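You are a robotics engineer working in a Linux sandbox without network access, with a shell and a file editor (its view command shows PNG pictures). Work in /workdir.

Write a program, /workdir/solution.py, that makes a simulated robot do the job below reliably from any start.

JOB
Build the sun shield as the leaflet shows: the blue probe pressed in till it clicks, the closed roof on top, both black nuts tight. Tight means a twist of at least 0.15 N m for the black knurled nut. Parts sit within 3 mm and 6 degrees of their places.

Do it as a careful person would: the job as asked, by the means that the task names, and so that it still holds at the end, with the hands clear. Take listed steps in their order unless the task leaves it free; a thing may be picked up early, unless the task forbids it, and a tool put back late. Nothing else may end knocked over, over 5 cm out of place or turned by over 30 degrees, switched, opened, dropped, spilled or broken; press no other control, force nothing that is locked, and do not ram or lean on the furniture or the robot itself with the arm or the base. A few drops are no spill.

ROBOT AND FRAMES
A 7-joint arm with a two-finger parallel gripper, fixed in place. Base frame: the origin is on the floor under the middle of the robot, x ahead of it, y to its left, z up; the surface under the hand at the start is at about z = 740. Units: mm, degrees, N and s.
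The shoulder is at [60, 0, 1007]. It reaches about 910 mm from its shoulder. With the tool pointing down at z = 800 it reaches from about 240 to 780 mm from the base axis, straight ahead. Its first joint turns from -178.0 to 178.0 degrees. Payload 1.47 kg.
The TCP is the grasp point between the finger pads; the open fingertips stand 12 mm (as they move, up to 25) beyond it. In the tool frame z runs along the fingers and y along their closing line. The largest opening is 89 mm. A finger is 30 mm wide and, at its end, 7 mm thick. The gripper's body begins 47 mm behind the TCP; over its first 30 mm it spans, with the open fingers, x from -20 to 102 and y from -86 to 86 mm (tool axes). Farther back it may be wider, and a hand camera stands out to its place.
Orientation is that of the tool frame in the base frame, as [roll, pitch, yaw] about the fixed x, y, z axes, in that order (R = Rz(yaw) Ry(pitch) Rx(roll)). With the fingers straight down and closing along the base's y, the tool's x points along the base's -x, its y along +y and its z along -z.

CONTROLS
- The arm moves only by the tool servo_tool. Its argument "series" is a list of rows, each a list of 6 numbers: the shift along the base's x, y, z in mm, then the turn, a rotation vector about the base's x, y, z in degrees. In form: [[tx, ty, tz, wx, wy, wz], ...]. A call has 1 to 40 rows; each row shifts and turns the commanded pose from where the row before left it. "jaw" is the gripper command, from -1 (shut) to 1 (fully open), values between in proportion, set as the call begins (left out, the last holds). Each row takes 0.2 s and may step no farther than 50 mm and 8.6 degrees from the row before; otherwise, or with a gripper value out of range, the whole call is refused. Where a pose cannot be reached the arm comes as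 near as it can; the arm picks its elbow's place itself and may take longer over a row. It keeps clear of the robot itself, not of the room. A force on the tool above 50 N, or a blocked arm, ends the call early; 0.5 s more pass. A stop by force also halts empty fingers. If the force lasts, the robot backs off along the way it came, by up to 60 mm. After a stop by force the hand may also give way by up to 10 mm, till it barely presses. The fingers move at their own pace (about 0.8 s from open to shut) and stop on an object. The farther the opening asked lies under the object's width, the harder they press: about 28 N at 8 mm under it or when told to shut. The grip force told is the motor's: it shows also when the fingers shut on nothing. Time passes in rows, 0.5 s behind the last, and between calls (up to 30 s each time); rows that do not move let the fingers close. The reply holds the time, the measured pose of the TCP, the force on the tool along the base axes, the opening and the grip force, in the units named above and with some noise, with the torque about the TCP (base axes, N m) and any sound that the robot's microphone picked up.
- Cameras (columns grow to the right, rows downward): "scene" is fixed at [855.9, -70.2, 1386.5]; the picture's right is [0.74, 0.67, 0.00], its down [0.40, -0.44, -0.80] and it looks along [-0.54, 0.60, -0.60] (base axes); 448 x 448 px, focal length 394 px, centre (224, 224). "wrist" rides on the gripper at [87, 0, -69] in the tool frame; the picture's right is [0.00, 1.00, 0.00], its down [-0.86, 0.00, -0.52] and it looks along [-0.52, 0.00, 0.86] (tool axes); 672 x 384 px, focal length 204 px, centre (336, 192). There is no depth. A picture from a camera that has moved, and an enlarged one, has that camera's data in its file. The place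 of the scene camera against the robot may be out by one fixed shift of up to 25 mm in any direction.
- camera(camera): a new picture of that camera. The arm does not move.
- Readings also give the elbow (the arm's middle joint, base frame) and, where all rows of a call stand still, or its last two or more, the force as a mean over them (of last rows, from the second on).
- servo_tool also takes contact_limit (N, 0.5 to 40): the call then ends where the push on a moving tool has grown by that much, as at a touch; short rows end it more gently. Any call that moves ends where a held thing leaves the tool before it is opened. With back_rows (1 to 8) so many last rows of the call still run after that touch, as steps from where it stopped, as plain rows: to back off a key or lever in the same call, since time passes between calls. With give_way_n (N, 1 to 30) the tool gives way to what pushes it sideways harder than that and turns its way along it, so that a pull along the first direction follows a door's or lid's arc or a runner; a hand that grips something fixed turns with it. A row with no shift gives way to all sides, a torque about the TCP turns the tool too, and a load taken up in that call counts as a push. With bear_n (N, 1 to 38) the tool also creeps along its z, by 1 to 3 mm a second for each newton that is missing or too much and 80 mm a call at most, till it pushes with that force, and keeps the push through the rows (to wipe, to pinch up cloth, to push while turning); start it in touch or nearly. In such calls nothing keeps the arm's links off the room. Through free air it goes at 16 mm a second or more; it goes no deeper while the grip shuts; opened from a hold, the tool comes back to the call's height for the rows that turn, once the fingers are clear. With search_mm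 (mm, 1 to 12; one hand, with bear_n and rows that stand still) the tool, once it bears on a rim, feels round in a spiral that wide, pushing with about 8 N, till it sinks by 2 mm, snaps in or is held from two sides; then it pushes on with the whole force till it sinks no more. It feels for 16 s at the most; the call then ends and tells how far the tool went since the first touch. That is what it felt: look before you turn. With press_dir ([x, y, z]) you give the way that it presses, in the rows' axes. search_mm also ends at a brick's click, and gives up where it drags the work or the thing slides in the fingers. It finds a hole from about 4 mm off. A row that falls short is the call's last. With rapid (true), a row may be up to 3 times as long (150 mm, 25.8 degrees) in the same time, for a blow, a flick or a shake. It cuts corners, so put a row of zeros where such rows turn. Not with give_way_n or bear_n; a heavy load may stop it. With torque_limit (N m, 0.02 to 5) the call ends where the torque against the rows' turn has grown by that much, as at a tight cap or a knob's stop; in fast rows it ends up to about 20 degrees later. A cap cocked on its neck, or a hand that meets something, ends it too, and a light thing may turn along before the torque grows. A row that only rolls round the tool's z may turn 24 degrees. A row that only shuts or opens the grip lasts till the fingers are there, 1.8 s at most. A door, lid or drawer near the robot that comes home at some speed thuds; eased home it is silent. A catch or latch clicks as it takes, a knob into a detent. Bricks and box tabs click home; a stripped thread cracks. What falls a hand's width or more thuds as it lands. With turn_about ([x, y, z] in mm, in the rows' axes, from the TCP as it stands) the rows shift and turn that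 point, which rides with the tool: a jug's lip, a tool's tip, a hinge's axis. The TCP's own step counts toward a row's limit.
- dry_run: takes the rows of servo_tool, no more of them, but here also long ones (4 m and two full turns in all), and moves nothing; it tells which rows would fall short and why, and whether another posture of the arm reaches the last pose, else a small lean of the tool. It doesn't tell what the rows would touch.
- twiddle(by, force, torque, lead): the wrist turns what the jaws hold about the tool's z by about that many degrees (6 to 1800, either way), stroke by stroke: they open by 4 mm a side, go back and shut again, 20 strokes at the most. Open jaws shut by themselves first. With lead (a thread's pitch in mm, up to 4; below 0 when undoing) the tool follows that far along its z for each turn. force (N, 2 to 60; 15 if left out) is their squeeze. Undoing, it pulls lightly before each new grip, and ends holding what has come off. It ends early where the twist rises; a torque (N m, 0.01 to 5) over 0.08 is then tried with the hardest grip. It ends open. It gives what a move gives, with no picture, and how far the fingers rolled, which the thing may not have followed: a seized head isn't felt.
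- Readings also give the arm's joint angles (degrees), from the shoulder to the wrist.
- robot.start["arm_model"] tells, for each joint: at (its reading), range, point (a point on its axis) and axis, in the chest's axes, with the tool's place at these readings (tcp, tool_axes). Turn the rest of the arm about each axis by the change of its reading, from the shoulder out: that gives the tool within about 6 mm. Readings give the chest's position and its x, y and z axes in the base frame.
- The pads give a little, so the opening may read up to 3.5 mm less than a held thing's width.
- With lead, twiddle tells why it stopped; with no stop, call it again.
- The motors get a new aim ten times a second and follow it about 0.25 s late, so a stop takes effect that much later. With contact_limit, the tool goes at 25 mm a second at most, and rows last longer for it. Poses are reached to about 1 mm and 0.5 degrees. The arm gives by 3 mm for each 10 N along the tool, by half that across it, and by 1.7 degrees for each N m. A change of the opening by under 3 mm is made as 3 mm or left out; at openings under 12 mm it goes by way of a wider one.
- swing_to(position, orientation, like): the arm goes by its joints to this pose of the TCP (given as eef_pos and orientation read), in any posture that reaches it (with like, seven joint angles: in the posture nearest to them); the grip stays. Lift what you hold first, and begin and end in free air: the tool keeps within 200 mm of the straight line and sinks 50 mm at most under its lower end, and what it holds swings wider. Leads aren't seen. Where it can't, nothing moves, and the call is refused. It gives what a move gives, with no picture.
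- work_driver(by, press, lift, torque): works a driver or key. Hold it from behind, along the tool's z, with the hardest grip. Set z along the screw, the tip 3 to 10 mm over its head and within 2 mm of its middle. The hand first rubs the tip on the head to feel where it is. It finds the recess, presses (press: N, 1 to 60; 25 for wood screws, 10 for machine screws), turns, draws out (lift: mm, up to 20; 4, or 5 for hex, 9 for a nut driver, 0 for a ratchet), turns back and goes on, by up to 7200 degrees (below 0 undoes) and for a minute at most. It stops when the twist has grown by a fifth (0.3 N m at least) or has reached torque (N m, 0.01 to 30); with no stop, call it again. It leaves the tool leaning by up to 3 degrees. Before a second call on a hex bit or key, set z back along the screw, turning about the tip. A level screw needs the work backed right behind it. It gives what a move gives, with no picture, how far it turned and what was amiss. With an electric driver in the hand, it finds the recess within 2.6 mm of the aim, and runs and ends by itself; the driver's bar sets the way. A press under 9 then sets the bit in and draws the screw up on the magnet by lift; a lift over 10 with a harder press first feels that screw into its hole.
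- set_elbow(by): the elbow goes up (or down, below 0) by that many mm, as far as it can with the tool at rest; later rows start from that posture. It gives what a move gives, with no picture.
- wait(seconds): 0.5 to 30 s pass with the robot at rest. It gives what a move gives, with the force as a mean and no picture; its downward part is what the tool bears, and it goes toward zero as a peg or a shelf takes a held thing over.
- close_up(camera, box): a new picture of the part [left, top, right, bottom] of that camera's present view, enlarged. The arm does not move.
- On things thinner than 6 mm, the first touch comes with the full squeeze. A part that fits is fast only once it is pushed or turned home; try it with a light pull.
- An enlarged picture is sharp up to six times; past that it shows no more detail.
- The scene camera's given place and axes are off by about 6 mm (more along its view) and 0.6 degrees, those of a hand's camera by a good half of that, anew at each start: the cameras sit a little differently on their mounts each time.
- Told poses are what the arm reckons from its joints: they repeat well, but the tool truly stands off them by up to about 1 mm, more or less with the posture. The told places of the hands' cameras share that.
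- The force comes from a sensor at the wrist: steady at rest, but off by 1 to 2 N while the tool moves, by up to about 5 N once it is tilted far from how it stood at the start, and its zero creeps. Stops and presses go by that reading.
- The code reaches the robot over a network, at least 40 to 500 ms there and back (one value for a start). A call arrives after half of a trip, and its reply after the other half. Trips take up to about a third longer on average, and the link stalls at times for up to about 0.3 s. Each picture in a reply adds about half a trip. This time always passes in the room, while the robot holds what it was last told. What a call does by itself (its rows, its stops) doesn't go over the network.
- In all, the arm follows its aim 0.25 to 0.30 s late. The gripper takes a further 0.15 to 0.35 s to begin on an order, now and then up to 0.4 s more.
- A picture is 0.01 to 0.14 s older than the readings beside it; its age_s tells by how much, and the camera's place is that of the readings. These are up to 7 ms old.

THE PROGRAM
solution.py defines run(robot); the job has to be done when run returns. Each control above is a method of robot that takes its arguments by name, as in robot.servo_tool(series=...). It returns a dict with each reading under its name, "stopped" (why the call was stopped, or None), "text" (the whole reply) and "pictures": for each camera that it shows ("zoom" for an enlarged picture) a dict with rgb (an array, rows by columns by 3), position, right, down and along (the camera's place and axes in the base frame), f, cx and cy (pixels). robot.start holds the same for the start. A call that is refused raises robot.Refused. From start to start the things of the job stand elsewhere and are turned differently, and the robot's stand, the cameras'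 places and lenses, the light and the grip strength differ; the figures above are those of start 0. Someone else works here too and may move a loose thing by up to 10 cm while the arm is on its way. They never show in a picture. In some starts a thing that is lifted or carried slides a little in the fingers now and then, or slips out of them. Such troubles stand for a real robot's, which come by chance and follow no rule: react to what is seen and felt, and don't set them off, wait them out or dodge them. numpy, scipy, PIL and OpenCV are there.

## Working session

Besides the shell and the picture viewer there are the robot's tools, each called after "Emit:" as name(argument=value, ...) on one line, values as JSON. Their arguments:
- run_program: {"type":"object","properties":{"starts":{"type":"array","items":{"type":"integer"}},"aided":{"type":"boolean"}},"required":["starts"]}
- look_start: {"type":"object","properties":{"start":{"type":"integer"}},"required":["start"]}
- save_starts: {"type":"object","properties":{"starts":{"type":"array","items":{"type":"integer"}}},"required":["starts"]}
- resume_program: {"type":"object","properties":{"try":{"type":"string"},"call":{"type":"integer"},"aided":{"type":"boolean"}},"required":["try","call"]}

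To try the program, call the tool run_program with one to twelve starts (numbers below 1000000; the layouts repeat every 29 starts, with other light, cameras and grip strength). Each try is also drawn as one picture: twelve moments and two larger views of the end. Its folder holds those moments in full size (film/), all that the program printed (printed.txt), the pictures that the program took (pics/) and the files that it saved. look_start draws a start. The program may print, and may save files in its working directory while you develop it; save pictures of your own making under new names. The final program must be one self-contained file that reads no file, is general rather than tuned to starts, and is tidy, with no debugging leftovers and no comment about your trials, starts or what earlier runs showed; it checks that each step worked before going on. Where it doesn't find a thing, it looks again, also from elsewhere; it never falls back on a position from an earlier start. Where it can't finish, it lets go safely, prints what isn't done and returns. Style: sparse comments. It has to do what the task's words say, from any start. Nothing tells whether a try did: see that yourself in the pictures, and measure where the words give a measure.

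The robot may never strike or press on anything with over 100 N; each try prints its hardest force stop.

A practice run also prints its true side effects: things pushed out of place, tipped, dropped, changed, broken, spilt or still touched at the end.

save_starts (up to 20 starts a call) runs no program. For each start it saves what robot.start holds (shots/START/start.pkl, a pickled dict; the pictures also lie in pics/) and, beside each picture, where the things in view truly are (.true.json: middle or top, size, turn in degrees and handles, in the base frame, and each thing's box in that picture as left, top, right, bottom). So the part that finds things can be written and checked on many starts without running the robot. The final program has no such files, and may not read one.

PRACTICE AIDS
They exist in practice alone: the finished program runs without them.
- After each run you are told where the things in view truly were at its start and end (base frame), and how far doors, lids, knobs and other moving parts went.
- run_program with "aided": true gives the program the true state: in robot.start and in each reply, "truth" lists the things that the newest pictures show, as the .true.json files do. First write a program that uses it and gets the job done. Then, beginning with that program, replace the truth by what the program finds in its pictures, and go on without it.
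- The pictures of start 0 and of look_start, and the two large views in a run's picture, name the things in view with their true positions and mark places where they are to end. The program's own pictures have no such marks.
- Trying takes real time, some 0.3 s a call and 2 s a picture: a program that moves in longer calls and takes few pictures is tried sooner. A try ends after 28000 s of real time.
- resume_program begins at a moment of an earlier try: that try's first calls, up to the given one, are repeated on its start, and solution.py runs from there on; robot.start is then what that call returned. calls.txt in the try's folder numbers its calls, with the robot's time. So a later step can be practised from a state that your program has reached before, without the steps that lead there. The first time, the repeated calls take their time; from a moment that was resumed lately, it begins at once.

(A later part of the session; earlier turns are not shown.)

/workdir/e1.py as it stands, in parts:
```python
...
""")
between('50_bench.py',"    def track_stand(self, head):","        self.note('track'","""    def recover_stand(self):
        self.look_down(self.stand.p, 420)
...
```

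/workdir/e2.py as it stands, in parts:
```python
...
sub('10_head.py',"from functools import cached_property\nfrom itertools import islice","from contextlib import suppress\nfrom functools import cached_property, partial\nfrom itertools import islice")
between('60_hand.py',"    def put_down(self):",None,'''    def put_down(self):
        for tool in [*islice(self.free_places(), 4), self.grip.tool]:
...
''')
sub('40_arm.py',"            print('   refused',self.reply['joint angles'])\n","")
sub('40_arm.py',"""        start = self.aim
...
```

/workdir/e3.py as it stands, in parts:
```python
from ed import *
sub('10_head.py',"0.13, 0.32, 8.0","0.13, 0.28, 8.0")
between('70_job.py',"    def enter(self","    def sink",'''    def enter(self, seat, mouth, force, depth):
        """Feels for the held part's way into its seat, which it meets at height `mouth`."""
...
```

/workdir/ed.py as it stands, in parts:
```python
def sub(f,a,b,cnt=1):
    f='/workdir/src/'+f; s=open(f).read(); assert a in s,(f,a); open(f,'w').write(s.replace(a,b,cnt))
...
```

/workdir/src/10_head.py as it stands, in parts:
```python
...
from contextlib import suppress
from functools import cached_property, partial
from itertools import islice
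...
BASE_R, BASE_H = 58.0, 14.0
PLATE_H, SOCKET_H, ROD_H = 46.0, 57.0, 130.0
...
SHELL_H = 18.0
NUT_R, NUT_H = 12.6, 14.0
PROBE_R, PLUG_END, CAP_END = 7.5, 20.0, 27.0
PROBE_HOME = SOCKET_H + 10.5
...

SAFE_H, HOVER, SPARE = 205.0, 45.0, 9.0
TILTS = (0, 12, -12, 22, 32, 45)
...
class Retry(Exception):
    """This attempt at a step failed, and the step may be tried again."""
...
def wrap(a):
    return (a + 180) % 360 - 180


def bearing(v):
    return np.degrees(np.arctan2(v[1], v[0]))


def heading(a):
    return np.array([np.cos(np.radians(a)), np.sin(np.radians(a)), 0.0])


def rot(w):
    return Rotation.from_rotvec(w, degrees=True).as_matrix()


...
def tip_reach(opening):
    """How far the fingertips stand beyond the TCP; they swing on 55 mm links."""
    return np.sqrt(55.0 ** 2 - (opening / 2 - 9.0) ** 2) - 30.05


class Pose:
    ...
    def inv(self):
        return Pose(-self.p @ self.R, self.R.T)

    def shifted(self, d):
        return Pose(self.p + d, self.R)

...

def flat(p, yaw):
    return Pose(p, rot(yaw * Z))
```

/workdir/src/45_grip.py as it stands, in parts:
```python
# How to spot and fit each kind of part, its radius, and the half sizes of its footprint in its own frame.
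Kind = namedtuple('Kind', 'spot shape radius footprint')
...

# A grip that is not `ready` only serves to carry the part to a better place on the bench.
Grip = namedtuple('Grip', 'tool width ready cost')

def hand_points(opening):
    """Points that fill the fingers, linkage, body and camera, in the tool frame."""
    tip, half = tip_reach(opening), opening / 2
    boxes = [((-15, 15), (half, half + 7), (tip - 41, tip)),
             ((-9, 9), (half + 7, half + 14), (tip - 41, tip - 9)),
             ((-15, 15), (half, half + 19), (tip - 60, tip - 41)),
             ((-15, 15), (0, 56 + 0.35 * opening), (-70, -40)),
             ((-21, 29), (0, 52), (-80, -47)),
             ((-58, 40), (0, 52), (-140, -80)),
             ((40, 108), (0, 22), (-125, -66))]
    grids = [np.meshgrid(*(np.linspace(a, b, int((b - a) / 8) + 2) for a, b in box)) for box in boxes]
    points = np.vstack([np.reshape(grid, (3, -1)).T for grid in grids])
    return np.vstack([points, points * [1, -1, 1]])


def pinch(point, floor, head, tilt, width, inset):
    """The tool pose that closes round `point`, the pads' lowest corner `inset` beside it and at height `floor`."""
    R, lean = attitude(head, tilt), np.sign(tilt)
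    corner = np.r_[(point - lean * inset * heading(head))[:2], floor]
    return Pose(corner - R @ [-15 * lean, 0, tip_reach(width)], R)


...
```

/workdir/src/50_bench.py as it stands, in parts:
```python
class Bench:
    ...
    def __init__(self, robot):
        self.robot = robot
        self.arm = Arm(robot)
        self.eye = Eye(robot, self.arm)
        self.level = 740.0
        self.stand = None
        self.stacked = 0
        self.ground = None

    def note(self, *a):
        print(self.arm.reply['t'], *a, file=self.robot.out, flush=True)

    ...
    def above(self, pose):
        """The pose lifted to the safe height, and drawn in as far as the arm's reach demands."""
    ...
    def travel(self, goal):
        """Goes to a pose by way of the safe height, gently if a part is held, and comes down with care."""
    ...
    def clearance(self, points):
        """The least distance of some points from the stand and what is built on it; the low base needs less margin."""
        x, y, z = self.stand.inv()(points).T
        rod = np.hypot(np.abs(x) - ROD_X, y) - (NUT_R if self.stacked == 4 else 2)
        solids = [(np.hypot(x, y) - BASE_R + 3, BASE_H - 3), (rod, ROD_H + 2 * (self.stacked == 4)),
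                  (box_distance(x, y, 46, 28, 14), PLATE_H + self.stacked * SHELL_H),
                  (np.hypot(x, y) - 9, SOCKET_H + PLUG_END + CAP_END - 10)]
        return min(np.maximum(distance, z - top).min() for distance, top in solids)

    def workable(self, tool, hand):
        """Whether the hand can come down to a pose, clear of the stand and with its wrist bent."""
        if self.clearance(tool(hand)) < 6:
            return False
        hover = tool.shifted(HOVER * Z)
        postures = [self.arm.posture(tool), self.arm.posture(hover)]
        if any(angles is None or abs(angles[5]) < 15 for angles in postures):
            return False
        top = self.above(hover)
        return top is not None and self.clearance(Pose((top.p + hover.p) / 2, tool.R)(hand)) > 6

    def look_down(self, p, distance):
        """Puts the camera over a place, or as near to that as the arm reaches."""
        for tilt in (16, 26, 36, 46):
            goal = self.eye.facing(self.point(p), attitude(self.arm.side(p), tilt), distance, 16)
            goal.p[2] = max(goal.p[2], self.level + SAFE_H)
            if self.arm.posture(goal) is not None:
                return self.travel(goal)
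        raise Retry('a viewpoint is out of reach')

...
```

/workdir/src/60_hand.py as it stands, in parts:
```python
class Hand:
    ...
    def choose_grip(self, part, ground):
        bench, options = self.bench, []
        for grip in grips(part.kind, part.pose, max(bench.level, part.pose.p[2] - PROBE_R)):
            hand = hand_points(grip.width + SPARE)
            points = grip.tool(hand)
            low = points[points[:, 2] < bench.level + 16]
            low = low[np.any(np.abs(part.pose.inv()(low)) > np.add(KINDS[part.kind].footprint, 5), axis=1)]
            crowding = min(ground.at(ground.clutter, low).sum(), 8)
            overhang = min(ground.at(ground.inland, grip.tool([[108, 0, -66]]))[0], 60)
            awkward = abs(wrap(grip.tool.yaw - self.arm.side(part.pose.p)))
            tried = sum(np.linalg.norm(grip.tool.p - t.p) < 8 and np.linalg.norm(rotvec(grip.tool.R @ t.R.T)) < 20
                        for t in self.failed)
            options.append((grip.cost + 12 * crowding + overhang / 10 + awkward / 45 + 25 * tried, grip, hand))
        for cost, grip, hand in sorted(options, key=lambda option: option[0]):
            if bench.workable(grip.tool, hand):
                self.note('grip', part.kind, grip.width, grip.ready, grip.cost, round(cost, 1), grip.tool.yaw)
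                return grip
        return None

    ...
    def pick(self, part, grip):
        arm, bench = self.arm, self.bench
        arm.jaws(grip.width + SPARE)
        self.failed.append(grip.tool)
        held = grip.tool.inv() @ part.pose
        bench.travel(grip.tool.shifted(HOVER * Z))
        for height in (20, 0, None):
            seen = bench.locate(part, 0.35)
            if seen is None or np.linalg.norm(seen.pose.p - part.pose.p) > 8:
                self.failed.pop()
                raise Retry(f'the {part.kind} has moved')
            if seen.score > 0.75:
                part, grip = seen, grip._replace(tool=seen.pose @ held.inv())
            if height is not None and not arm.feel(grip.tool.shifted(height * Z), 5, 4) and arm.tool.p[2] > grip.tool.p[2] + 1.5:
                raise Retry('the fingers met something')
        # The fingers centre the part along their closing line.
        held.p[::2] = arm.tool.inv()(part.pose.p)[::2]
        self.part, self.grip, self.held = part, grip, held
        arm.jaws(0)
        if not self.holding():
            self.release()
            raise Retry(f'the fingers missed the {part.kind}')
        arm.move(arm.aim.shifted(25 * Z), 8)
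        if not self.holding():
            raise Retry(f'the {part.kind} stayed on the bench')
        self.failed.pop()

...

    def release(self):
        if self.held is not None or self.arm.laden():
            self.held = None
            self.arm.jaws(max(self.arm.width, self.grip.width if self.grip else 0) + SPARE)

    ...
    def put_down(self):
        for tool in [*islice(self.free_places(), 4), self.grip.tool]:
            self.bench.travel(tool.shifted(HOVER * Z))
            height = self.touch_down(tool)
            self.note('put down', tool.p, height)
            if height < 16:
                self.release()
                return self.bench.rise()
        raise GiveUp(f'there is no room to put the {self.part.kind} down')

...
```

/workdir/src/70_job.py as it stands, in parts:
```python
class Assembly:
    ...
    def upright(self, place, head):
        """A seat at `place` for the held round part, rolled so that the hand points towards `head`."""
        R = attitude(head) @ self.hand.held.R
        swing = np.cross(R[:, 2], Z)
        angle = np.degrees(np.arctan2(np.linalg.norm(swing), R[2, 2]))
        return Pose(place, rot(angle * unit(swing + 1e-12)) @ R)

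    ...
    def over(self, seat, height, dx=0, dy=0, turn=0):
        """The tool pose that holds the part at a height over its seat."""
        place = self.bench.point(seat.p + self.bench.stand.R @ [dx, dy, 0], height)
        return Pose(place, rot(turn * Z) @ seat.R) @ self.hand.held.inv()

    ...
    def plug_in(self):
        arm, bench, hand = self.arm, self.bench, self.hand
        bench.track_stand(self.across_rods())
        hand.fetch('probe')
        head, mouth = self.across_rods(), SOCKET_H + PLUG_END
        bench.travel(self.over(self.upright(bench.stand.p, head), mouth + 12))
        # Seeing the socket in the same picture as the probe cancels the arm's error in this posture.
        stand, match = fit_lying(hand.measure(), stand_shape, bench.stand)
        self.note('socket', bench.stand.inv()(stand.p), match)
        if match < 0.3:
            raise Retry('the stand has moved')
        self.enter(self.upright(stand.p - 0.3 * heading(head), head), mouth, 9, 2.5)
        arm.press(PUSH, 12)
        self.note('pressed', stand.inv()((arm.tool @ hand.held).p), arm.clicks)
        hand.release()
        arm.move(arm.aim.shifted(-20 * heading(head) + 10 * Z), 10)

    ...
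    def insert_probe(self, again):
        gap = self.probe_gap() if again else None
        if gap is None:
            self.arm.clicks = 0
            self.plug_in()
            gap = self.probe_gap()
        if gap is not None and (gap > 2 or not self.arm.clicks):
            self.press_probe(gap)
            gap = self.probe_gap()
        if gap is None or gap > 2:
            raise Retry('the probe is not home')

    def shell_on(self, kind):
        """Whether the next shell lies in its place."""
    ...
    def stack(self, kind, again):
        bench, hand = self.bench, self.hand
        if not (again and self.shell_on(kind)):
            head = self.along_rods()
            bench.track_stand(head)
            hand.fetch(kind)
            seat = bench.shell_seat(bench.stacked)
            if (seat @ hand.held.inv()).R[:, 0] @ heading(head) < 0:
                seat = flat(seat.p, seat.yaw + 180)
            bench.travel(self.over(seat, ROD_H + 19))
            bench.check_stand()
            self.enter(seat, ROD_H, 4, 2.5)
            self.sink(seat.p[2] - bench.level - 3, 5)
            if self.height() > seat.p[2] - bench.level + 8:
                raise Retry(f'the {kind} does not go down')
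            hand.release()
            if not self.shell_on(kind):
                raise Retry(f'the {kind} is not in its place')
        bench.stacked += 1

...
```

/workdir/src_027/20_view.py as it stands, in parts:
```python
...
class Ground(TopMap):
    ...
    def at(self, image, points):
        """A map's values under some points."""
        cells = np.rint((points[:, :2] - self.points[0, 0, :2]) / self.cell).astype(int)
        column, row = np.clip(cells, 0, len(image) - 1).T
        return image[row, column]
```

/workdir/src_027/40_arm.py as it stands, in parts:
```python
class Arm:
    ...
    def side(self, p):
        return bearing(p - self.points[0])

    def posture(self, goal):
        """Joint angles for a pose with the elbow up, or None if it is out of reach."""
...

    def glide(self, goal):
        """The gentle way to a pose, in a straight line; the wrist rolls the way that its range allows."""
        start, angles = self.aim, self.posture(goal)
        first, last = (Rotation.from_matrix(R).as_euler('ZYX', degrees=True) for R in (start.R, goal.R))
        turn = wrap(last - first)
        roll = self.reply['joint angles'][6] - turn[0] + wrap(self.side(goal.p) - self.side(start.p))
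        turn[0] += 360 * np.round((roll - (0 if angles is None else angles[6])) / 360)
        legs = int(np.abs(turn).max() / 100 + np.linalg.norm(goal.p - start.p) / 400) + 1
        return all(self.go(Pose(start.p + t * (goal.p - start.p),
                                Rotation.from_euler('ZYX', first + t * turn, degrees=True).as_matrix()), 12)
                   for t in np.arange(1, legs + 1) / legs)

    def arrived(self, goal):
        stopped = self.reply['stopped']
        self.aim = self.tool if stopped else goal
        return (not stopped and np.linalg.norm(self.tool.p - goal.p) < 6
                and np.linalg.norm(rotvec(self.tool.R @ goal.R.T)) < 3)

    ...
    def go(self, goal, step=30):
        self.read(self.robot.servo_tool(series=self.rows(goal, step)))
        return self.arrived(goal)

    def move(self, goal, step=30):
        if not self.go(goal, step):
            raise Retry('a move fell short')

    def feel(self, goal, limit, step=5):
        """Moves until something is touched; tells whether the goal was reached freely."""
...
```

```bash
cd /workdir && cp -r src src_032 && python3 - <<'E'
from ed import *
between('40_arm.py','    def glide','    def arrived','''    def way(self, goal):
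        """Evenly spaced poses on the straight way to a pose; the wrist rolls the way that its range allows."""
        start, angles = self.aim, self.posture(goal)
        first, last = (Rotation.from_matrix(R).as_euler('ZYX', degrees=True) for R in (start.R, goal.R))
        turn = wrap(last - first)
        roll = self.reply['joint angles'][6] - turn[0] + wrap(self.side(goal.p) - self.side(start.p))
        turn[0] += 360 * np.round((roll - (0 if angles is None else angles[6])) / 360)
        count = 6 * int(np.abs(turn).max() / 100 + np.linalg.norm(goal.p - start.p) / 400 + 1)
        return [Pose(start.p + t * (goal.p - start.p), Rotation.from_euler('ZYX', first + t * turn, degrees=True).as_matrix())
                for t in np.arange(1, count + 1) / count]

    def glide(self, goal, limit=None):
        """The gentle way to a pose; with a `limit` it stops at a touch."""
        return all(self.feel(pose, limit, 12) if limit else self.go(pose, 12) for pose in self.way(goal)[5::6])

''')
between('45_grip.py','# How to spot','# A grip that','''# How to spot and fit each kind of part, its radius, and the box that holds it in its own frame.
Kind = namedtuple('Kind', 'spot shape radius box')
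KINDS = {'ring': Kind(spot_shells, ring_shape, 54, [(-46, 46), (-28, 28), (0, SHELL_H)]),
         'roof': Kind(spot_shells, roof_shape, 54, [(-46, 46), (-28, 28), (0, SHELL_H)]),
         'nut': Kind(spot_nuts, nut_shape, 18, [(-NUT_R, NUT_R), (-NUT_R, NUT_R), (0, NUT_H)]),
         'probe': Kind(spot_probes, probe_shape, 30, [(-PROBE_R, PROBE_R), (-PROBE_R, PROBE_R), (-PLUG_END, CAP_END)])}

''')
between('45_grip.py','def hand_points','def pinch','''def fill(box):
    return np.reshape(np.meshgrid(*(np.linspace(a, b, int((b - a) / 8) + 2) for a, b in box)), (3, -1)).T


@lru_cache
def hand_points(opening):
    """Points that fill the fingers, linkage, body, camera and wrist, in the tool frame."""
    tip, half = tip_reach(opening), opening / 2
    boxes = [((-15, 15), (half, half + 7), (tip - 41, tip)),
             ((-9, 9), (half + 7, half + 14), (tip - 41, tip - 9)),
             ((-15, 15), (half, half + 19), (tip - 60, tip - 41)),
             ((-15, 15), (0, 56 + 0.35 * opening), (-70, -40)),
             ((-21, 29), (0, 52), (-80, -47)),
             ((-58, 40), (0, 52), (-140, -80)),
             ((40, 108), (0, 22), (-125, -66)),
             ((-58, -50), (0, 52), (-280, -140))]
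    points = np.vstack([fill(box) for box in boxes])
    return np.vstack([points, points * [1, -1, 1]])


''')
sub('10_head.py',"from functools import cached_property, partial","from functools import cached_property, lru_cache, partial")
sub('10_head.py',"SAFE_H, HOVER, SPARE = 205.0, 45.0, 9.0","SAFE_H, LOW_H, HOVER, SPARE = 205.0, 28.0, 45.0, 9.0")
sub('60_hand.py',"""            low = low[np.any(np.abs(part.pose.inv()(low)) > np.add(KINDS[part.kind].footprint, 5), axis=1)]
""","""            local = part.pose.inv()(low)
            low = low[np.linalg.norm(local - np.clip(local, *np.transpose(KINDS[part.kind].box)), np.inf, axis=1) > 5]
""")
sub('60_hand.py',"arm.move(arm.aim.shifted(25 * Z), 8)","arm.move(arm.aim.shifted(LOW_H * Z), 8)")
sub('50_bench.py',"(np.hypot(x, y) - 9, SOCKET_H + PLUG_END + CAP_END - 10)]","(np.hypot(x, y) - 9, PROBE_HOME + CAP_END if self.plugged else SOCKET_H)]")
sub('50_bench.py',"        self.stacked = 0\n","        self.plugged, self.stacked = False, 0\n")
sub('70_job.py',"""            raise Retry('the probe is not home')
""","""            raise Retry('the probe is not home')
        self.bench.plugged = True
""")
sub('60_hand.py','''    def release(self):''','''    def load(self):
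        return np.vstack([hand_points(self.grip.width), self.held(fill(KINDS[self.part.kind].box))])

    def low(self, tool):
        """A tool pose at the height where the hand and the part just pass over things that lie on the bench."""
        return tool.shifted((self.bench.level + LOW_H - tool(self.load())[:, 2].min()) * Z)

    def clear(self, poses, margin):
        load = self.load()
        return all(self.bench.clearance(pose(load)) > margin for pose in poses)

    def can_skim(self, goal):
        way = self.arm.way(goal)
        return self.clear(way[:1], 5) and self.clear(way[1:], 12) and all(map(self.bench.easy, way[1::2]))

    def stages(self, goal):
        """Yields where the part may rise beside the stand, how high it has to, and a measure of the risk."""
        bench, radius = self.bench, KINDS[self.part.kind].radius
        here, there = (self.arm.aim @ self.held).p, (goal @ self.held).p
        sides = [bearing(here - bench.stand.p) + turn for turn in (0, 35, -35)] + [goal.yaw + 180]
        places = [bench.stand.p + (BASE_R + radius + gap) * heading(side) for side in sides for gap in (12, 40, 70)]
        for place in [here, *places]:
            stage = self.low(goal.shifted(place - there))
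            room = radius if place is here else bench.ground.at(bench.ground.room, place[None])[0]
            for height in goal.p[2] + np.arange(0, 130, 10):
                top, end = (Pose(np.r_[pose.p[:2], height], goal.R) for pose in (stage, goal))
                # The part may have slid down in the fingers.
                if self.clear((pose.shifted(-drop * Z) for pose in between(top, end) for drop in (22, 0)), 4):
                    span, detour = np.linalg.norm(top.p - end.p), np.linalg.norm((place - here)[:2])
                    yield stage, top, end, 2 * height + span + detour / 4 + 4 * max(radius - room, 0)
                    break

    def carry(self, goal):
        """Takes the part to a pose over the stand. It stays low where it can, so that it cannot fall far."""
        arm, bench = self.arm, self.bench
        for stage, top, end, risk in sorted(self.stages(goal), key=lambda route: route[-1]):
            if self.clear(between(stage, top), 10) and bench.easy(top) and self.can_skim(stage):
                self.note('route', bench.stand.inv()((arm.aim @ self.held).p), bench.stand.inv()((stage @ self.held).p), bench.stand.inv()((end @ self.held).p), risk)
                between_rods = (end @ self.held).p[2] < bench.level + ROD_H
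                if (arm.glide(stage, 8) and arm.go(top, 25) and (arm.feel(end, 6) if between_rods else arm.go(end, 20))
                        and arm.feel(goal, 6)):
                    return
                break
        self.note('high route')
        bench.travel(goal)

    def release(self):''')
sub('60_hand.py',"""            self.bench.travel(tool.shifted(HOVER * Z))
            height""","""            low = self.low(tool)
            if not (self.arm.tool.p[2] < low.p[2] + 10 and self.can_skim(low) and self.arm.glide(low, 8)):
                self.bench.travel(tool.shifted(HOVER * Z))
            height""")
between('50_bench.py','    def workable','    def look_down','''    def easy(self, tool):
        """Whether the arm reaches a pose with its wrist bent."""
        angles = self.arm.posture(tool)
        return angles is not None and abs(angles[5]) > 15

    def workable(self, tool, hand):
        """Whether the hand can come down to a pose, clear of the stand."""
        hover = tool.shifted(HOVER * Z)
        if not (self.clearance(tool(hand)) > 6 and self.easy(tool) and self.easy(hover)):
            return False
        top = self.above(hover)
        return top is not None and self.clearance(Pose((top.p + hover.p) / 2, tool.R)(hand)) > 6

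''')
sub('10_head.py','''def flat(p, yaw):
    return Pose(p, rot(yaw * Z))
''','''def flat(p, yaw):
    return Pose(p, rot(yaw * Z))


def between(start, end):
    return [Pose(p, end.R) for p in np.linspace(start.p, end.p, 8)]
''')
sub('70_job.py',"bench.travel(self.over(self.upright(bench.stand.p, head), mouth + 12))","hand.carry(self.over(self.upright(bench.stand.p, head), mouth + 12))")
sub('70_job.py',"bench.travel(self.over(seat, ROD_H + 19))","hand.carry(self.over(seat, ROD_H + 19))",2)
E
cat t_reach.py | head -30; ls shots | head -40
```

```text
import pickle,json,glob
src=''.join(open(f).read() for f in sorted(glob.glob('src/[1-4]*.py')))
exec(src)
np.set_printoptions(precision=1,suppress=True,linewidth=200)
class R: pass
for s in range(12):
    r=R(); r.start=pickle.load(open(f'shots/{s}/start.pkl','rb')); arm=Arm(r)
    if s==0:
        print(arm.points,arm.low,arm.high)
        for tilt in (0,10,20):
          for z in (765,800,850,900,945,1000):
            rr=[d for d in range(600,950,5) if arm.posture(Pose(np.r_[arm.points[0][:2],0]+d*heading(45)+z*Z,attitude(45,tilt))) is not None]
            print(tilt,z,max(rr))
    th={}
    for f in glob.glob(f'shots/{s}/pics/*.true.json'):
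        for t in json.load(open(f))['things']: th[(t['name'],tuple(t['centre']))]=t
    out=[]
    for (n,c),t in th.items():
        if n.split()[-1] in('ring','roof','nut','probe','stand'):
            out.append((round(np.linalg.norm(np.array(c[:2])-arm.points[0][:2])),n.split()[-1]))
    print(s,arm.points[0],sorted(out))
0
1
10
11
2
3
4
5
6
7
8
9
```

```bash
cd /workdir && cat mk.sh && wc -l src/*.py && cat src/10_head.py src/20_view.py src/30_fit.py
```

```text
cat src/[1-8]*.py dev.py ${1:-exp.py} > solution.py; python3 -c "compile(open('solution.py').read(),'s','exec')"
  110 src/10_head.py
  172 src/20_view.py
  193 src/30_fit.py
  204 src/40_arm.py
   60 src/45_grip.py
  236 src/50_bench.py
  217 src/60_hand.py
  278 src/70_job.py
 1470 total
"""Builds the sun shield: probe, three louvre rings, roof and two nuts."""
from collections import namedtuple
from contextlib import suppress
from functools import cached_property, lru_cache, partial
from itertools import islice

import cv2
import numpy as np
from scipy.ndimage import gaussian_filter1d, map_coordinates
from scipy.optimize import least_squares
from scipy.spatial.transform import Rotation

X, Y, Z = np.eye(3)

# Part dimensions in mm; heights are above the bench.
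BASE_R, BASE_H = 58.0, 14.0
PLATE_H, SOCKET_H, ROD_H = 46.0, 57.0, 130.0
ROD_X = 30.0
SHELL_H = 18.0
NUT_R, NUT_H = 12.6, 14.0
PROBE_R, PLUG_END, CAP_END = 7.5, 20.0, 27.0
PROBE_HOME = SOCKET_H + 10.5
ROOF_TOP = PLATE_H + 4 * SHELL_H
PITCH, PUSH = 0.7, 30.0
BITE, TIGHT, BEAR = 0.13, 0.28, 8.0

SAFE_H, LOW_H, HOVER, SPARE = 205.0, 28.0, 45.0, 9.0
TILTS = (0, 12, -12, 22, 32, 45)
ATTEMPTS = 8
# Shifts along and across the line of the rods, and turns, to try when a part does not go in.
SEARCH = [(0, 0, 0), (0, 0, 0), (0, 1.1, 0), (0, -1.1, 0), (1.1, 0, 0), (-1.1, 0, 0), (0, 0, 1.2), (0, 0, -1.2),
          (1.4, 1.4, 0), (-1.4, -1.4, 0), (1.4, -1.4, 0), (-1.4, 1.4, 0)]
# How far a held part may have slid down in the fingers, and tipped.
SLIDES = [(0, 0), (4, -2), (8, -5), (12, -8), (16, -12), (4, 4), (8, 6), (0, -8), (0, 8)]


class Retry(Exception):
    """This attempt at a step failed, and the step may be tried again."""


class GiveUp(Exception):
    """The job cannot be finished."""


def unit(v):
    return v / np.linalg.norm(v, axis=-1, keepdims=True)


def wrap(a):
    return (a + 180) % 360 - 180


def bearing(v):
    return np.degrees(np.arctan2(v[1], v[0]))


def heading(a):
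    return np.array([np.cos(np.radians(a)), np.sin(np.radians(a)), 0.0])


def rot(w):
    return Rotation.from_rotvec(w, degrees=True).as_matrix()


def rotvec(R):
    return Rotation.from_matrix(R).as_rotvec(degrees=True)


def attitude(head, tilt=0.0):
    """Fingers down, camera towards `head`; a positive tilt swings the fingers that way too."""
    return Rotation.from_euler('ZYX', [head, -tilt, 180], degrees=True).as_matrix()


def tip_reach(opening):
    """How far the fingertips stand beyond the TCP; they swing on 55 mm links."""
    return np.sqrt(55.0 ** 2 - (opening / 2 - 9.0) ** 2) - 30.05


class Pose:
    def __init__(self, p, R=np.eye(3)):
        self.p, self.R = np.array(p, float), R

    def __call__(self, points):
        return np.asarray(points, float) @ self.R.T + self.p

    def __matmul__(self, other):
        return Pose(self(other.p), self.R @ other.R)

    def inv(self):
        return Pose(-self.p @ self.R, self.R.T)

    def shifted(self, d):
        return Pose(self.p + d, self.R)

    def nudged(self, x):
        return self @ Pose(x[:3], rot(x[3:]))

    @property
    def yaw(self):
        return bearing(self.R[:, 0])


def flat(p, yaw):
    return Pose(p, rot(yaw * Z))


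def between(start, end):
    return [Pose(p, end.R) for p in np.linspace(start.p, end.p, 8)]


class View:
    """A picture, its camera's pose, and colour maps that tell the parts from the wood."""

    def __init__(self, picture, cam):
        self.cam, self.f = cam, picture['f']
        self.centre = np.array([picture['cx'], picture['cy']]) - 0.5
        self.rgb = picture['rgb'].astype(np.float32)
        r, g, b = np.moveaxis(self.rgb, 2, 0)
        self.channels = {'light': b, 'dark': -r, 'blue': b - r, 'grey': 2 * (b - g)}

    def pixels(self, points, cam=None):
        cam = cam or self.cam
        d = (points - cam.p) @ cam.R
        return self.centre + self.f * d[..., :2] / np.maximum(d[..., 2:], 1.0)

    def inside(self, q, margin=3):
        h, w = self.rgb.shape[:2]
        return (q[..., 0] > margin) & (q[..., 0] < w - 1 - margin) & (q[..., 1] > margin) & (q[..., 1] < h - 1 - margin)

    def sample(self, image, points):
        q = self.pixels(points).astype(np.float32)
        return cv2.remap(image, q[..., 0], q[..., 1], cv2.INTER_LINEAR)

    @cached_property
    def classes(self):
        """Maps stacked in the order of WOOD, WHITE, DARK, BLUE (soft masks), REDNESS and SHADE."""
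        r, g, b = np.moveaxis(cv2.GaussianBlur(self.rgb, (0, 0), 0.7) + 6, 2, 0)
        yellow, red = np.log(g / b), np.log(r / g)
        bench = (yellow > 0.12) & (red < 0.17) & (g > 70)
        tone, level = (np.median(yellow[bench]), np.median(g[bench])) if bench.mean() > 0.01 else (0.22, 160)

        def ramp(v, lo, hi):
            return np.clip((v - lo) / (hi - lo), 0, 1)

        wood = ramp(yellow, tone - 0.17, tone - 0.09)
        blue = ramp(np.log(b / r), 0.45, 0.7) * ramp(-yellow, 0.2, 0.35)
        white = (1 - wood) * ramp(b / min(level, 215), 0.7, 0.95) * (1 - blue)
        dark = (1 - wood) * ramp(g / level, 0.85, 0.65) * ramp(red, 0.35, 0.2) * (1 - blue)
        return np.dstack([wood, white, dark, blue, red, np.log(g / level)]).astype(np.float32)


WOOD, WHITE, DARK, BLUE, REDNESS, SHADE = range(6)


class TopMap:
    """A view's colour classes, projected on the level plane through `centre`."""

    def __init__(self, view, centre, radius, cell=1.5):
        self.centre, self.cell = np.array(centre, float), cell
        axis = np.arange(-radius, radius + cell / 2, cell)
        self.points = np.dstack([*np.meshgrid(axis, axis), np.zeros((len(axis),) * 2)]) + self.centre
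        self.seen = view.inside(view.pixels(self.points), 0)
        self.maps = view.sample(view.classes, self.points) * self.seen[..., None]

    def mean(self, layer, region, size, yaw=0):
        """Mean of a class over region(x, y), for the region laid at every cell."""
        axis = np.arange(-int(size / self.cell), int(size / self.cell) + 1) * self.cell
        x, y = np.meshgrid(axis, axis)
        c, s, _ = heading(yaw)
        kernel = region(c * x + s * y, c * y - s * x).astype(np.float32)
        return cv2.filter2D(self.maps[..., layer], -1, kernel / kernel.sum(), borderType=cv2.BORDER_CONSTANT)

    def band(self, layer, inner, outer):
        return self.mean(layer, lambda x, y: (np.hypot(x, y) >= inner) & (np.hypot(x, y) <= outer), outer)

    def peaks(self, score, floor, apart):
        score = score.copy()
        while score.max() > floor:
            cell = np.unravel_index(score.argmax(), score.shape)
            yield cell, self.points[cell], score[cell]
            score[np.linalg.norm(self.points - self.points[cell], axis=2) < apart] = -1


def box_distance(x, y, a, b, r):
    """Signed distance from a rectangle of half sides a, b with corners of radius r."""
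    u, v = np.abs(x) - a + r, np.abs(y) - b + r
    return np.hypot(np.maximum(u, 0), np.maximum(v, 0)) + np.minimum(np.maximum(u, v), 0) - r


Part = namedtuple('Part', 'kind pose score')


def spot_stands(view, centre, radius):
    top = TopMap(view, centre + BASE_H * Z, radius, 3.0)
    score = np.minimum(top.band(DARK, 35, 55) + 0.25, top.band(WOOD, 63, 74) + 0.1) - top.band(WOOD, 0, 52)
    for _, p, s in top.peaks(score, 0.75, 100):
        plate = TopMap(view, p + (PLATE_H - BASE_H) * Z, 60)
        middle = (len(plate.points) // 2,) * 2
        fits = {yaw: plate.mean(DARK, lambda x, y: abs(box_distance(x, y, 43, 25, 12) - 6) < 4, 55, yaw)[middle]
                - plate.mean(DARK, lambda x, y: abs(box_distance(x, y, 43, 25, 12) + 6) < 4, 55, yaw)[middle]
                for yaw in range(-90, 90, 5)}
        yield Part('stand', flat(p - BASE_H * Z, max(fits, key=fits.get)), s)


def spot_shells(view, centre, radius):
    top = TopMap(view, centre + 10 * Z, radius, 2.0)

    def body(x, y):
        return (box_distance(x, y, 46, 28, 14) < -2) & (np.hypot(x, y) > 19)

    def border(x, y):
        return abs(box_distance(x, y, 46, 28, 14) - 6) < 3

    yaws = np.arange(-90, 90, 5)
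    scores = np.array([top.mean(WHITE, body, 56, a) - top.mean(WHITE, border, 64, a) for a in yaws])
    closed = top.band(WHITE, 0, 9)
    for cell, p, s in top.peaks(scores.max(0), 0.72, 50):
        yaw = yaws[scores[(slice(None), *cell)].argmax()]
        yield Part('roof' if closed[cell] > 0.6 else 'ring', flat(p - 10 * Z, yaw), s)


def spot_nuts(view, centre, radius):
    top = TopMap(view, centre + 9 * Z, radius, 1.0)
    score = top.band(DARK, 3, 11) - top.band(DARK, 16, 21) - 2 * top.band(BLUE, 0, 21)
    score[top.band(WOOD, 16, 24) < 0.35] = 0
    for _, p, s in top.peaks(score, 0.64, 20):
        yield Part('nut', flat(p - 9 * Z, 0), s)


def spot_probes(view, centre, radius):
    """The probe's frame lies in the middle of its blue body, with z towards the grey cap."""
    top = TopMap(view, centre + PROBE_R * Z, radius, 1.0)
    score = top.band(BLUE, 0, 8) - 2 * top.band(BLUE, 17, 26)
    score[top.band(WOOD, 14, 30) < 0.3] = 0
    for _, p, s in top.peaks(score, 0.45, 30):
        near = TopMap(view, p, 36, 1.0)
        middle = (len(near.points) // 2,) * 2
        fits = {yaw: 1.5 * near.mean(BLUE, lambda x, y: (abs(x) < 10) & (abs(y) < 7), 14, yaw)[middle]
                - near.mean(WOOD, lambda x, y: (abs(x - 18) < 6) & (abs(y) < 5), 26, yaw)[middle]
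                + near.mean(WOOD, lambda x, y: (abs(x + 17) < 5) & (abs(y) < 7), 26, yaw)[middle] / 2
                for yaw in range(-180, 180, 6)}
        yield Part('probe', Pose(p, rot(max(fits, key=fits.get) * Z) @ rot(90 * Y)), s)


class Ground(TopMap):
    """What is bare bench round a place, and what stands on it."""

    def __init__(self, view, centre, radius):
        super().__init__(view, centre + 13 * Z, radius, 2.0)
        wood, redness = self.maps[..., WOOD] > 0.5, self.band(REDNESS, 0, 2)
        tone = np.percentile(redness[wood], 15) if wood.any() else 0
        sure = (wood & (redness < tone + 0.07) & (self.band(SHADE, 0, 4) > -0.3)).astype(np.uint8)
        sure = cv2.morphologyEx(sure, cv2.MORPH_OPEN, np.ones((7, 7)))
        top = np.zeros_like(sure)
        patches = [c for c in cv2.findContours(sure, cv2.RETR_EXTERNAL, cv2.CHAIN_APPROX_SIMPLE)[0]
                   if cv2.contourArea(c) > 0.02 * sure.size]
        if patches:
            cv2.fillConvexPoly(top, cv2.convexHull(np.vstack(patches)), 1)
        bare = top & (wood & (redness < tone + 0.13) & ~self.wooden_blocks())
        self.clutter = cv2.erode(top, np.ones((5, 5))) & (1 - bare)
        self.room = self.cell * cv2.distanceTransform(np.pad(bare, 1), cv2.DIST_L2, 5)[1:-1, 1:-1]
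        self.inland = self.cell * cv2.distanceTransform(1 - bare, cv2.DIST_L2, 5)

    def wooden_blocks(self):
        """The probe holder has the bench's colour, and gives itself away by its dark hole."""
        blocks = np.zeros(self.seen.shape, bool)
        score = (self.band(SHADE, 8, 15) - self.band(SHADE, 0, 3)) * (self.band(WOOD, 0, 17) > 0.9)
        for cell, p, _ in self.peaks(score, 0.3, 30):
            contrast = {yaw: (self.mean(SHADE, lambda x, y: abs(box_distance(x, y, 20, 20, 0) + 2.5) < 2, 36, yaw)
                              - self.mean(SHADE, lambda x, y: abs(box_distance(x, y, 20, 20, 0) - 2.5) < 2, 36, yaw))[cell]
                        for yaw in range(0, 90, 6)}
            local = flat(p, max(contrast, key=contrast.get)).inv()(self.points)
            blocks |= box_distance(local[..., 0], local[..., 1], 21, 21, 0) < 0
        return blocks

    def at(self, image, points):
        """A map's values under some points."""
        cells = np.rint((points[:, :2] - self.points[0, 0, :2]) / self.cell).astype(int)
        column, row = np.clip(cells, 0, len(image) - 1).T
        return image[row, column]


# A shape maps the camera's place, in the part's frame, to the edges that show from there.
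# Across an edge, its channel falls in the direction of the normal.
Edge = namedtuple('Edge', 'points tangents normals channel')


def circle(radius, z, count=40, x=0.0):
    a = (np.arange(count) + 0.5) * 2 * np.pi / count
    normals = np.c_[np.cos(a), np.sin(a), 0 * a]
    return radius * normals + [x, 0, z], np.cross(Z, normals), normals


def line(start, end, normal, count):
    start, end = np.array(start, float), np.array(end, float)
    return np.linspace(start, end, count), np.tile(unit(end - start), (count, 1)), np.tile(normal, (count, 1))


def sides(a, b, corner, z):
    """The straight parts of a rounded rectangle."""
    lines = [line([corner - a, s * b, z], [a - corner, s * b, z], s * Y, 24) for s in (1, -1)]
    lines += [line([s * a, corner - b, z], [s * a, b - corner, z], s * X, 14) for s in (1, -1)]
    return [np.vstack(column) for column in zip(*lines)]


def rim(curve, upper, lower, eye, channel):
    """Where a curve is outline; the faces that meet in it slope up by `upper` and `lower` degrees."""
    points, tangents, out = curve
    a, b = (out * np.cos(np.radians(s)) + Z * np.sin(np.radians(s)) for s in (upper, lower))
    keep = (np.sum((eye - points) * a, 1) > 0) != (np.sum((eye - points) * b, 1) > 0)
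    return Edge(points[keep], tangents[keep], (a + b)[keep], channel)


def flanks(radius, low, high, eye, channel, count=14):
    spread = np.degrees(np.arccos(min(1.0, radius / max(np.hypot(eye[0], eye[1]), 1e-6))))
    normals = [heading(bearing(eye) + s * spread) for s in (1, -1)]
    return [Edge(*line(radius * n + low * Z, radius * n + high * Z, n, count), channel) for n in normals]


def bore(radius, z, x=0.0):
    points, tangents, out = circle(radius, z, 28, x)
    return Edge(points, tangents, -out, 'light')


def base_shape(eye):
    return [rim(circle(BASE_R - 0.15, BASE_H, 120), 50, 0, eye, 'dark')]


def covered_base_shape(top):
    """The base's rim, but for what a stack of height `top` hides."""
    def shape(eye):
        edge, = base_shape(eye)
        x, y, _ = (edge.points + (eye - edge.points) * (top - 9 - BASE_H) / (eye[2] - BASE_H)).T
        keep = box_distance(x, y, 46, 28, 14) > 1.5
        return [Edge(edge.points[keep], edge.tangents[keep], edge.normals[keep], edge.channel)]

    return shape


def plate_shape(eye):
    return [rim(sides(43.1, 25.1, 15, PLATE_H), 90, 0, eye, 'light')]


def stand_shape(eye):
    socket = [rim(circle(8.95, SOCKET_H), 90, 0, eye, 'dark'), rim(circle(8.95, PLATE_H), 0, -90, eye, 'dark')]
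    return base_shape(eye) + plate_shape(eye) + socket


def finger_shape(opening):
    tip, half = tip_reach(opening), opening / 2
    edges = [line([14, s * (half + 2.5), tip - 0.9], [14, s * (half + 5), tip - 0.9], Z, 12) for s in (1, -1)]
    edges += [line([15, s * (half + 7.3), tip - 8], [15, s * (half + 7.3), tip - 4], s * Y, 12) for s in (1, -1)]
    return lambda eye: [Edge(*e, 'dark') for e in edges]


def roof_shape(eye):
    return [rim(sides(46.05, 28, 16, 9), 50, 0, eye, 'light'), rim(sides(41.4, 23.4, 13, 14), 90, 50, eye, 'light'),
            rim(sides(46.05, 28, 16, 0), 0, -90, eye, 'grey'), bore(2.43, SHELL_H, ROD_X), bore(2.43, SHELL_H, -ROD_X)]


def ring_shape(eye):
    return roof_shape(eye) + [bore(15.7, 14)]


def nut_shape(eye):
    return [rim(circle(NUT_R, NUT_H, 60), 90, 0, eye, 'dark'), rim(circle(NUT_R, 4.2, 60), 0, -90, eye, 'dark'),
            bore(2.27, NUT_H), *flanks(NUT_R, 6, 12, eye, 'dark', 6)]


def probe_shape(eye):
    edges = flanks(PROBE_R - 0.05, -9, 9, eye, 'blue') + flanks(6.05, 14, 22, eye, 'grey', 10)
    edges += [rim(circle(PROBE_R, -10), 0, -90, eye, 'blue'), rim(circle(3.8, CAP_END), 90, 30, eye, 'grey'),
              rim(circle(6.05, 23.6), 30, 0, eye, 'grey')]
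    return edges


def held_probe_shape(eye):
    """Between the dark pads, only the cap and the two ends of the blue body show."""
    points, tangents, out = circle(6.05, 11)
    near = out @ eye > 0.3 * np.hypot(eye[0], eye[1])
    return [*flanks(6.05, 14, 22, eye, 'light', 10), rim(circle(3.8, CAP_END), 90, 30, eye, 'light'),
            rim(circle(6.05, 23.6), 30, 0, eye, 'light'), rim(circle(PROBE_R, -10), 0, -90, eye, 'blue'),
            Edge(points[near], tangents[near], 0 * out[near] + Z, 'blue')]


def trace_edge(view, cam, pose, edge, reach):
    """Finds an edge within `reach` mm; gives model points, found pixels and normals in mm per pixel."""
    points = pose(edge.points)
    at = view.pixels(points, cam)
    along = view.pixels(pose(edge.points + 0.01 * edge.tangents), cam) - at + 1e-9
    along = unit(along)
    across = np.c_[along[:, 1], -along[:, 0]]
    across *= np.sign(np.sum((view.pixels(pose(edge.points + 0.01 * edge.normals), cam) - at) * across, 1))[:, None]
    scale = view.f / np.maximum((points - cam.p) @ cam.R[:, 2], 20)
    span = max(3, int(reach * np.median(scale)))
    steps = np.arange(-span - 2, span + 2.1, 0.5)
    profile = 0
    for offset in (-1.5, 0, 1.5):
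        q = (at + offset * along)[:, None] + steps[:, None] * across[:, None]
        profile = profile + map_coordinates(view.channels[edge.channel], [q[..., 1], q[..., 0]],
                                            order=1, mode='nearest') / 3
    fall = -2 * gaussian_filter1d(profile, 2.0, axis=1, order=1, mode='nearest')
    i = np.argmax((fall * np.exp(-0.5 * (steps / span) ** 2))[:, 4:-4], 1) + 4
    row = np.arange(len(at))
    for _ in range(2):
        i = np.clip(i + (fall[row, i + 1] > fall[row, i]) - (fall[row, i - 1] > fall[row, i]), 2, len(steps) - 3)
    before, peak, after = fall[row, i - 1], fall[row, i], fall[row, i + 1]
    found = at + (steps[i] + 0.25 * (before - after) / np.minimum(before - 2 * peak + after, -1e-6))[:, None] * across
    good = (peak > 2) & (peak >= before) & (peak >= after) & view.inside(found)
    return edge.points[good], found[good], (across / scale[:, None])[good]


def adjust(scene, slack, reaches):
    """Fits the unknowns x of scene(x), a list of (view, camera, pose, shape), to the pictures' edges.

    `slack` is how far each unknown may be expected to stray. Gives x and the share of edges that match.
    """
    slack = np.array(slack, float)
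    x = np.zeros(len(slack))
    for reach in reaches:
        traces, total = [], 0
        for view, cam, pose, shape in scene(x):
            edges = [e for e in shape(pose.inv()(cam.p)) if len(e.points)]
            total += sum(len(e.points) for e in edges)
            traces.append([np.vstack(c) for c in zip(*(trace_edge(view, cam, pose, e, reach) for e in edges))])

        def misses(x):
            return np.concatenate([np.sum((view.pixels(pose(points), cam) - found) * across, 1)
                                   for (view, cam, pose, _), (points, found, across) in zip(scene(x), traces)])

        soft = max(reach / 5, 0.15)

        def cost(x):
            miss = misses(x)
            return np.r_[np.sign(miss) * soft * np.sqrt(np.log1p((miss / soft) ** 2)), 0.5 * x / slack]

        x = least_squares(cost, x, x_scale=slack, max_nfev=15).x
    return x, np.sum(np.abs(misses(x)) < 0.45) / total


def fit(view, shape, pose, slack, reaches=(5, 2.5, 1.2, 0.7)):
    x, match = adjust(lambda x: [(view, view.cam, pose.nudged(x), shape)], slack, reaches)
    return pose.nudged(x), match


def fit_lying(view, shape, pose):
    """Fits a part that lies on the bench: it can only shift and turn in that plane."""
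    def moved(x):
        return Pose(pose.p + [x[0], x[1], 0], rot(x[2] * Z) @ pose.R)

    x, match = adjust(lambda x: [(view, view.cam, moved(x), shape)], [5, 5, 6], (6, 3, 1.5, 0.7))
    return moved(x), match


def fit_perched(view, shape, pose):
    """Fits a part that may rest on something, raised and tipped."""
    seeds = [Pose(pose.p + lift * Z, rot(tip) @ pose.R)
             for lift in (5, 16) for tip in (0 * X, 13 * X, -13 * X, 13 * Y, -13 * Y)]
    found, match = max((fit(view, shape, seed, [6, 6, 8, 8, 8, 6], (8, 5, 2.5, 1.2, 0.7)) for seed in seeds),
                       key=lambda result: result[1])
    plausible = -1 < found.p[2] - pose.p[2] < 30 and (found.R @ pose.R.T)[2, 2] > 0.85
    return found, match * plausible


def fit_turn(view, shape, pose):
    """Finds the heading of an oblong part whose place is known, trying the expected one first."""
    results = []
    for turn in sorted(range(-80, 91, 10), key=abs):
        found, match = fit_lying(view, shape, flat(pose.p, pose.yaw + turn))
        results.append((match, found.yaw))
        if match > 0.45:
            break
    return max(results)[::-1]
```

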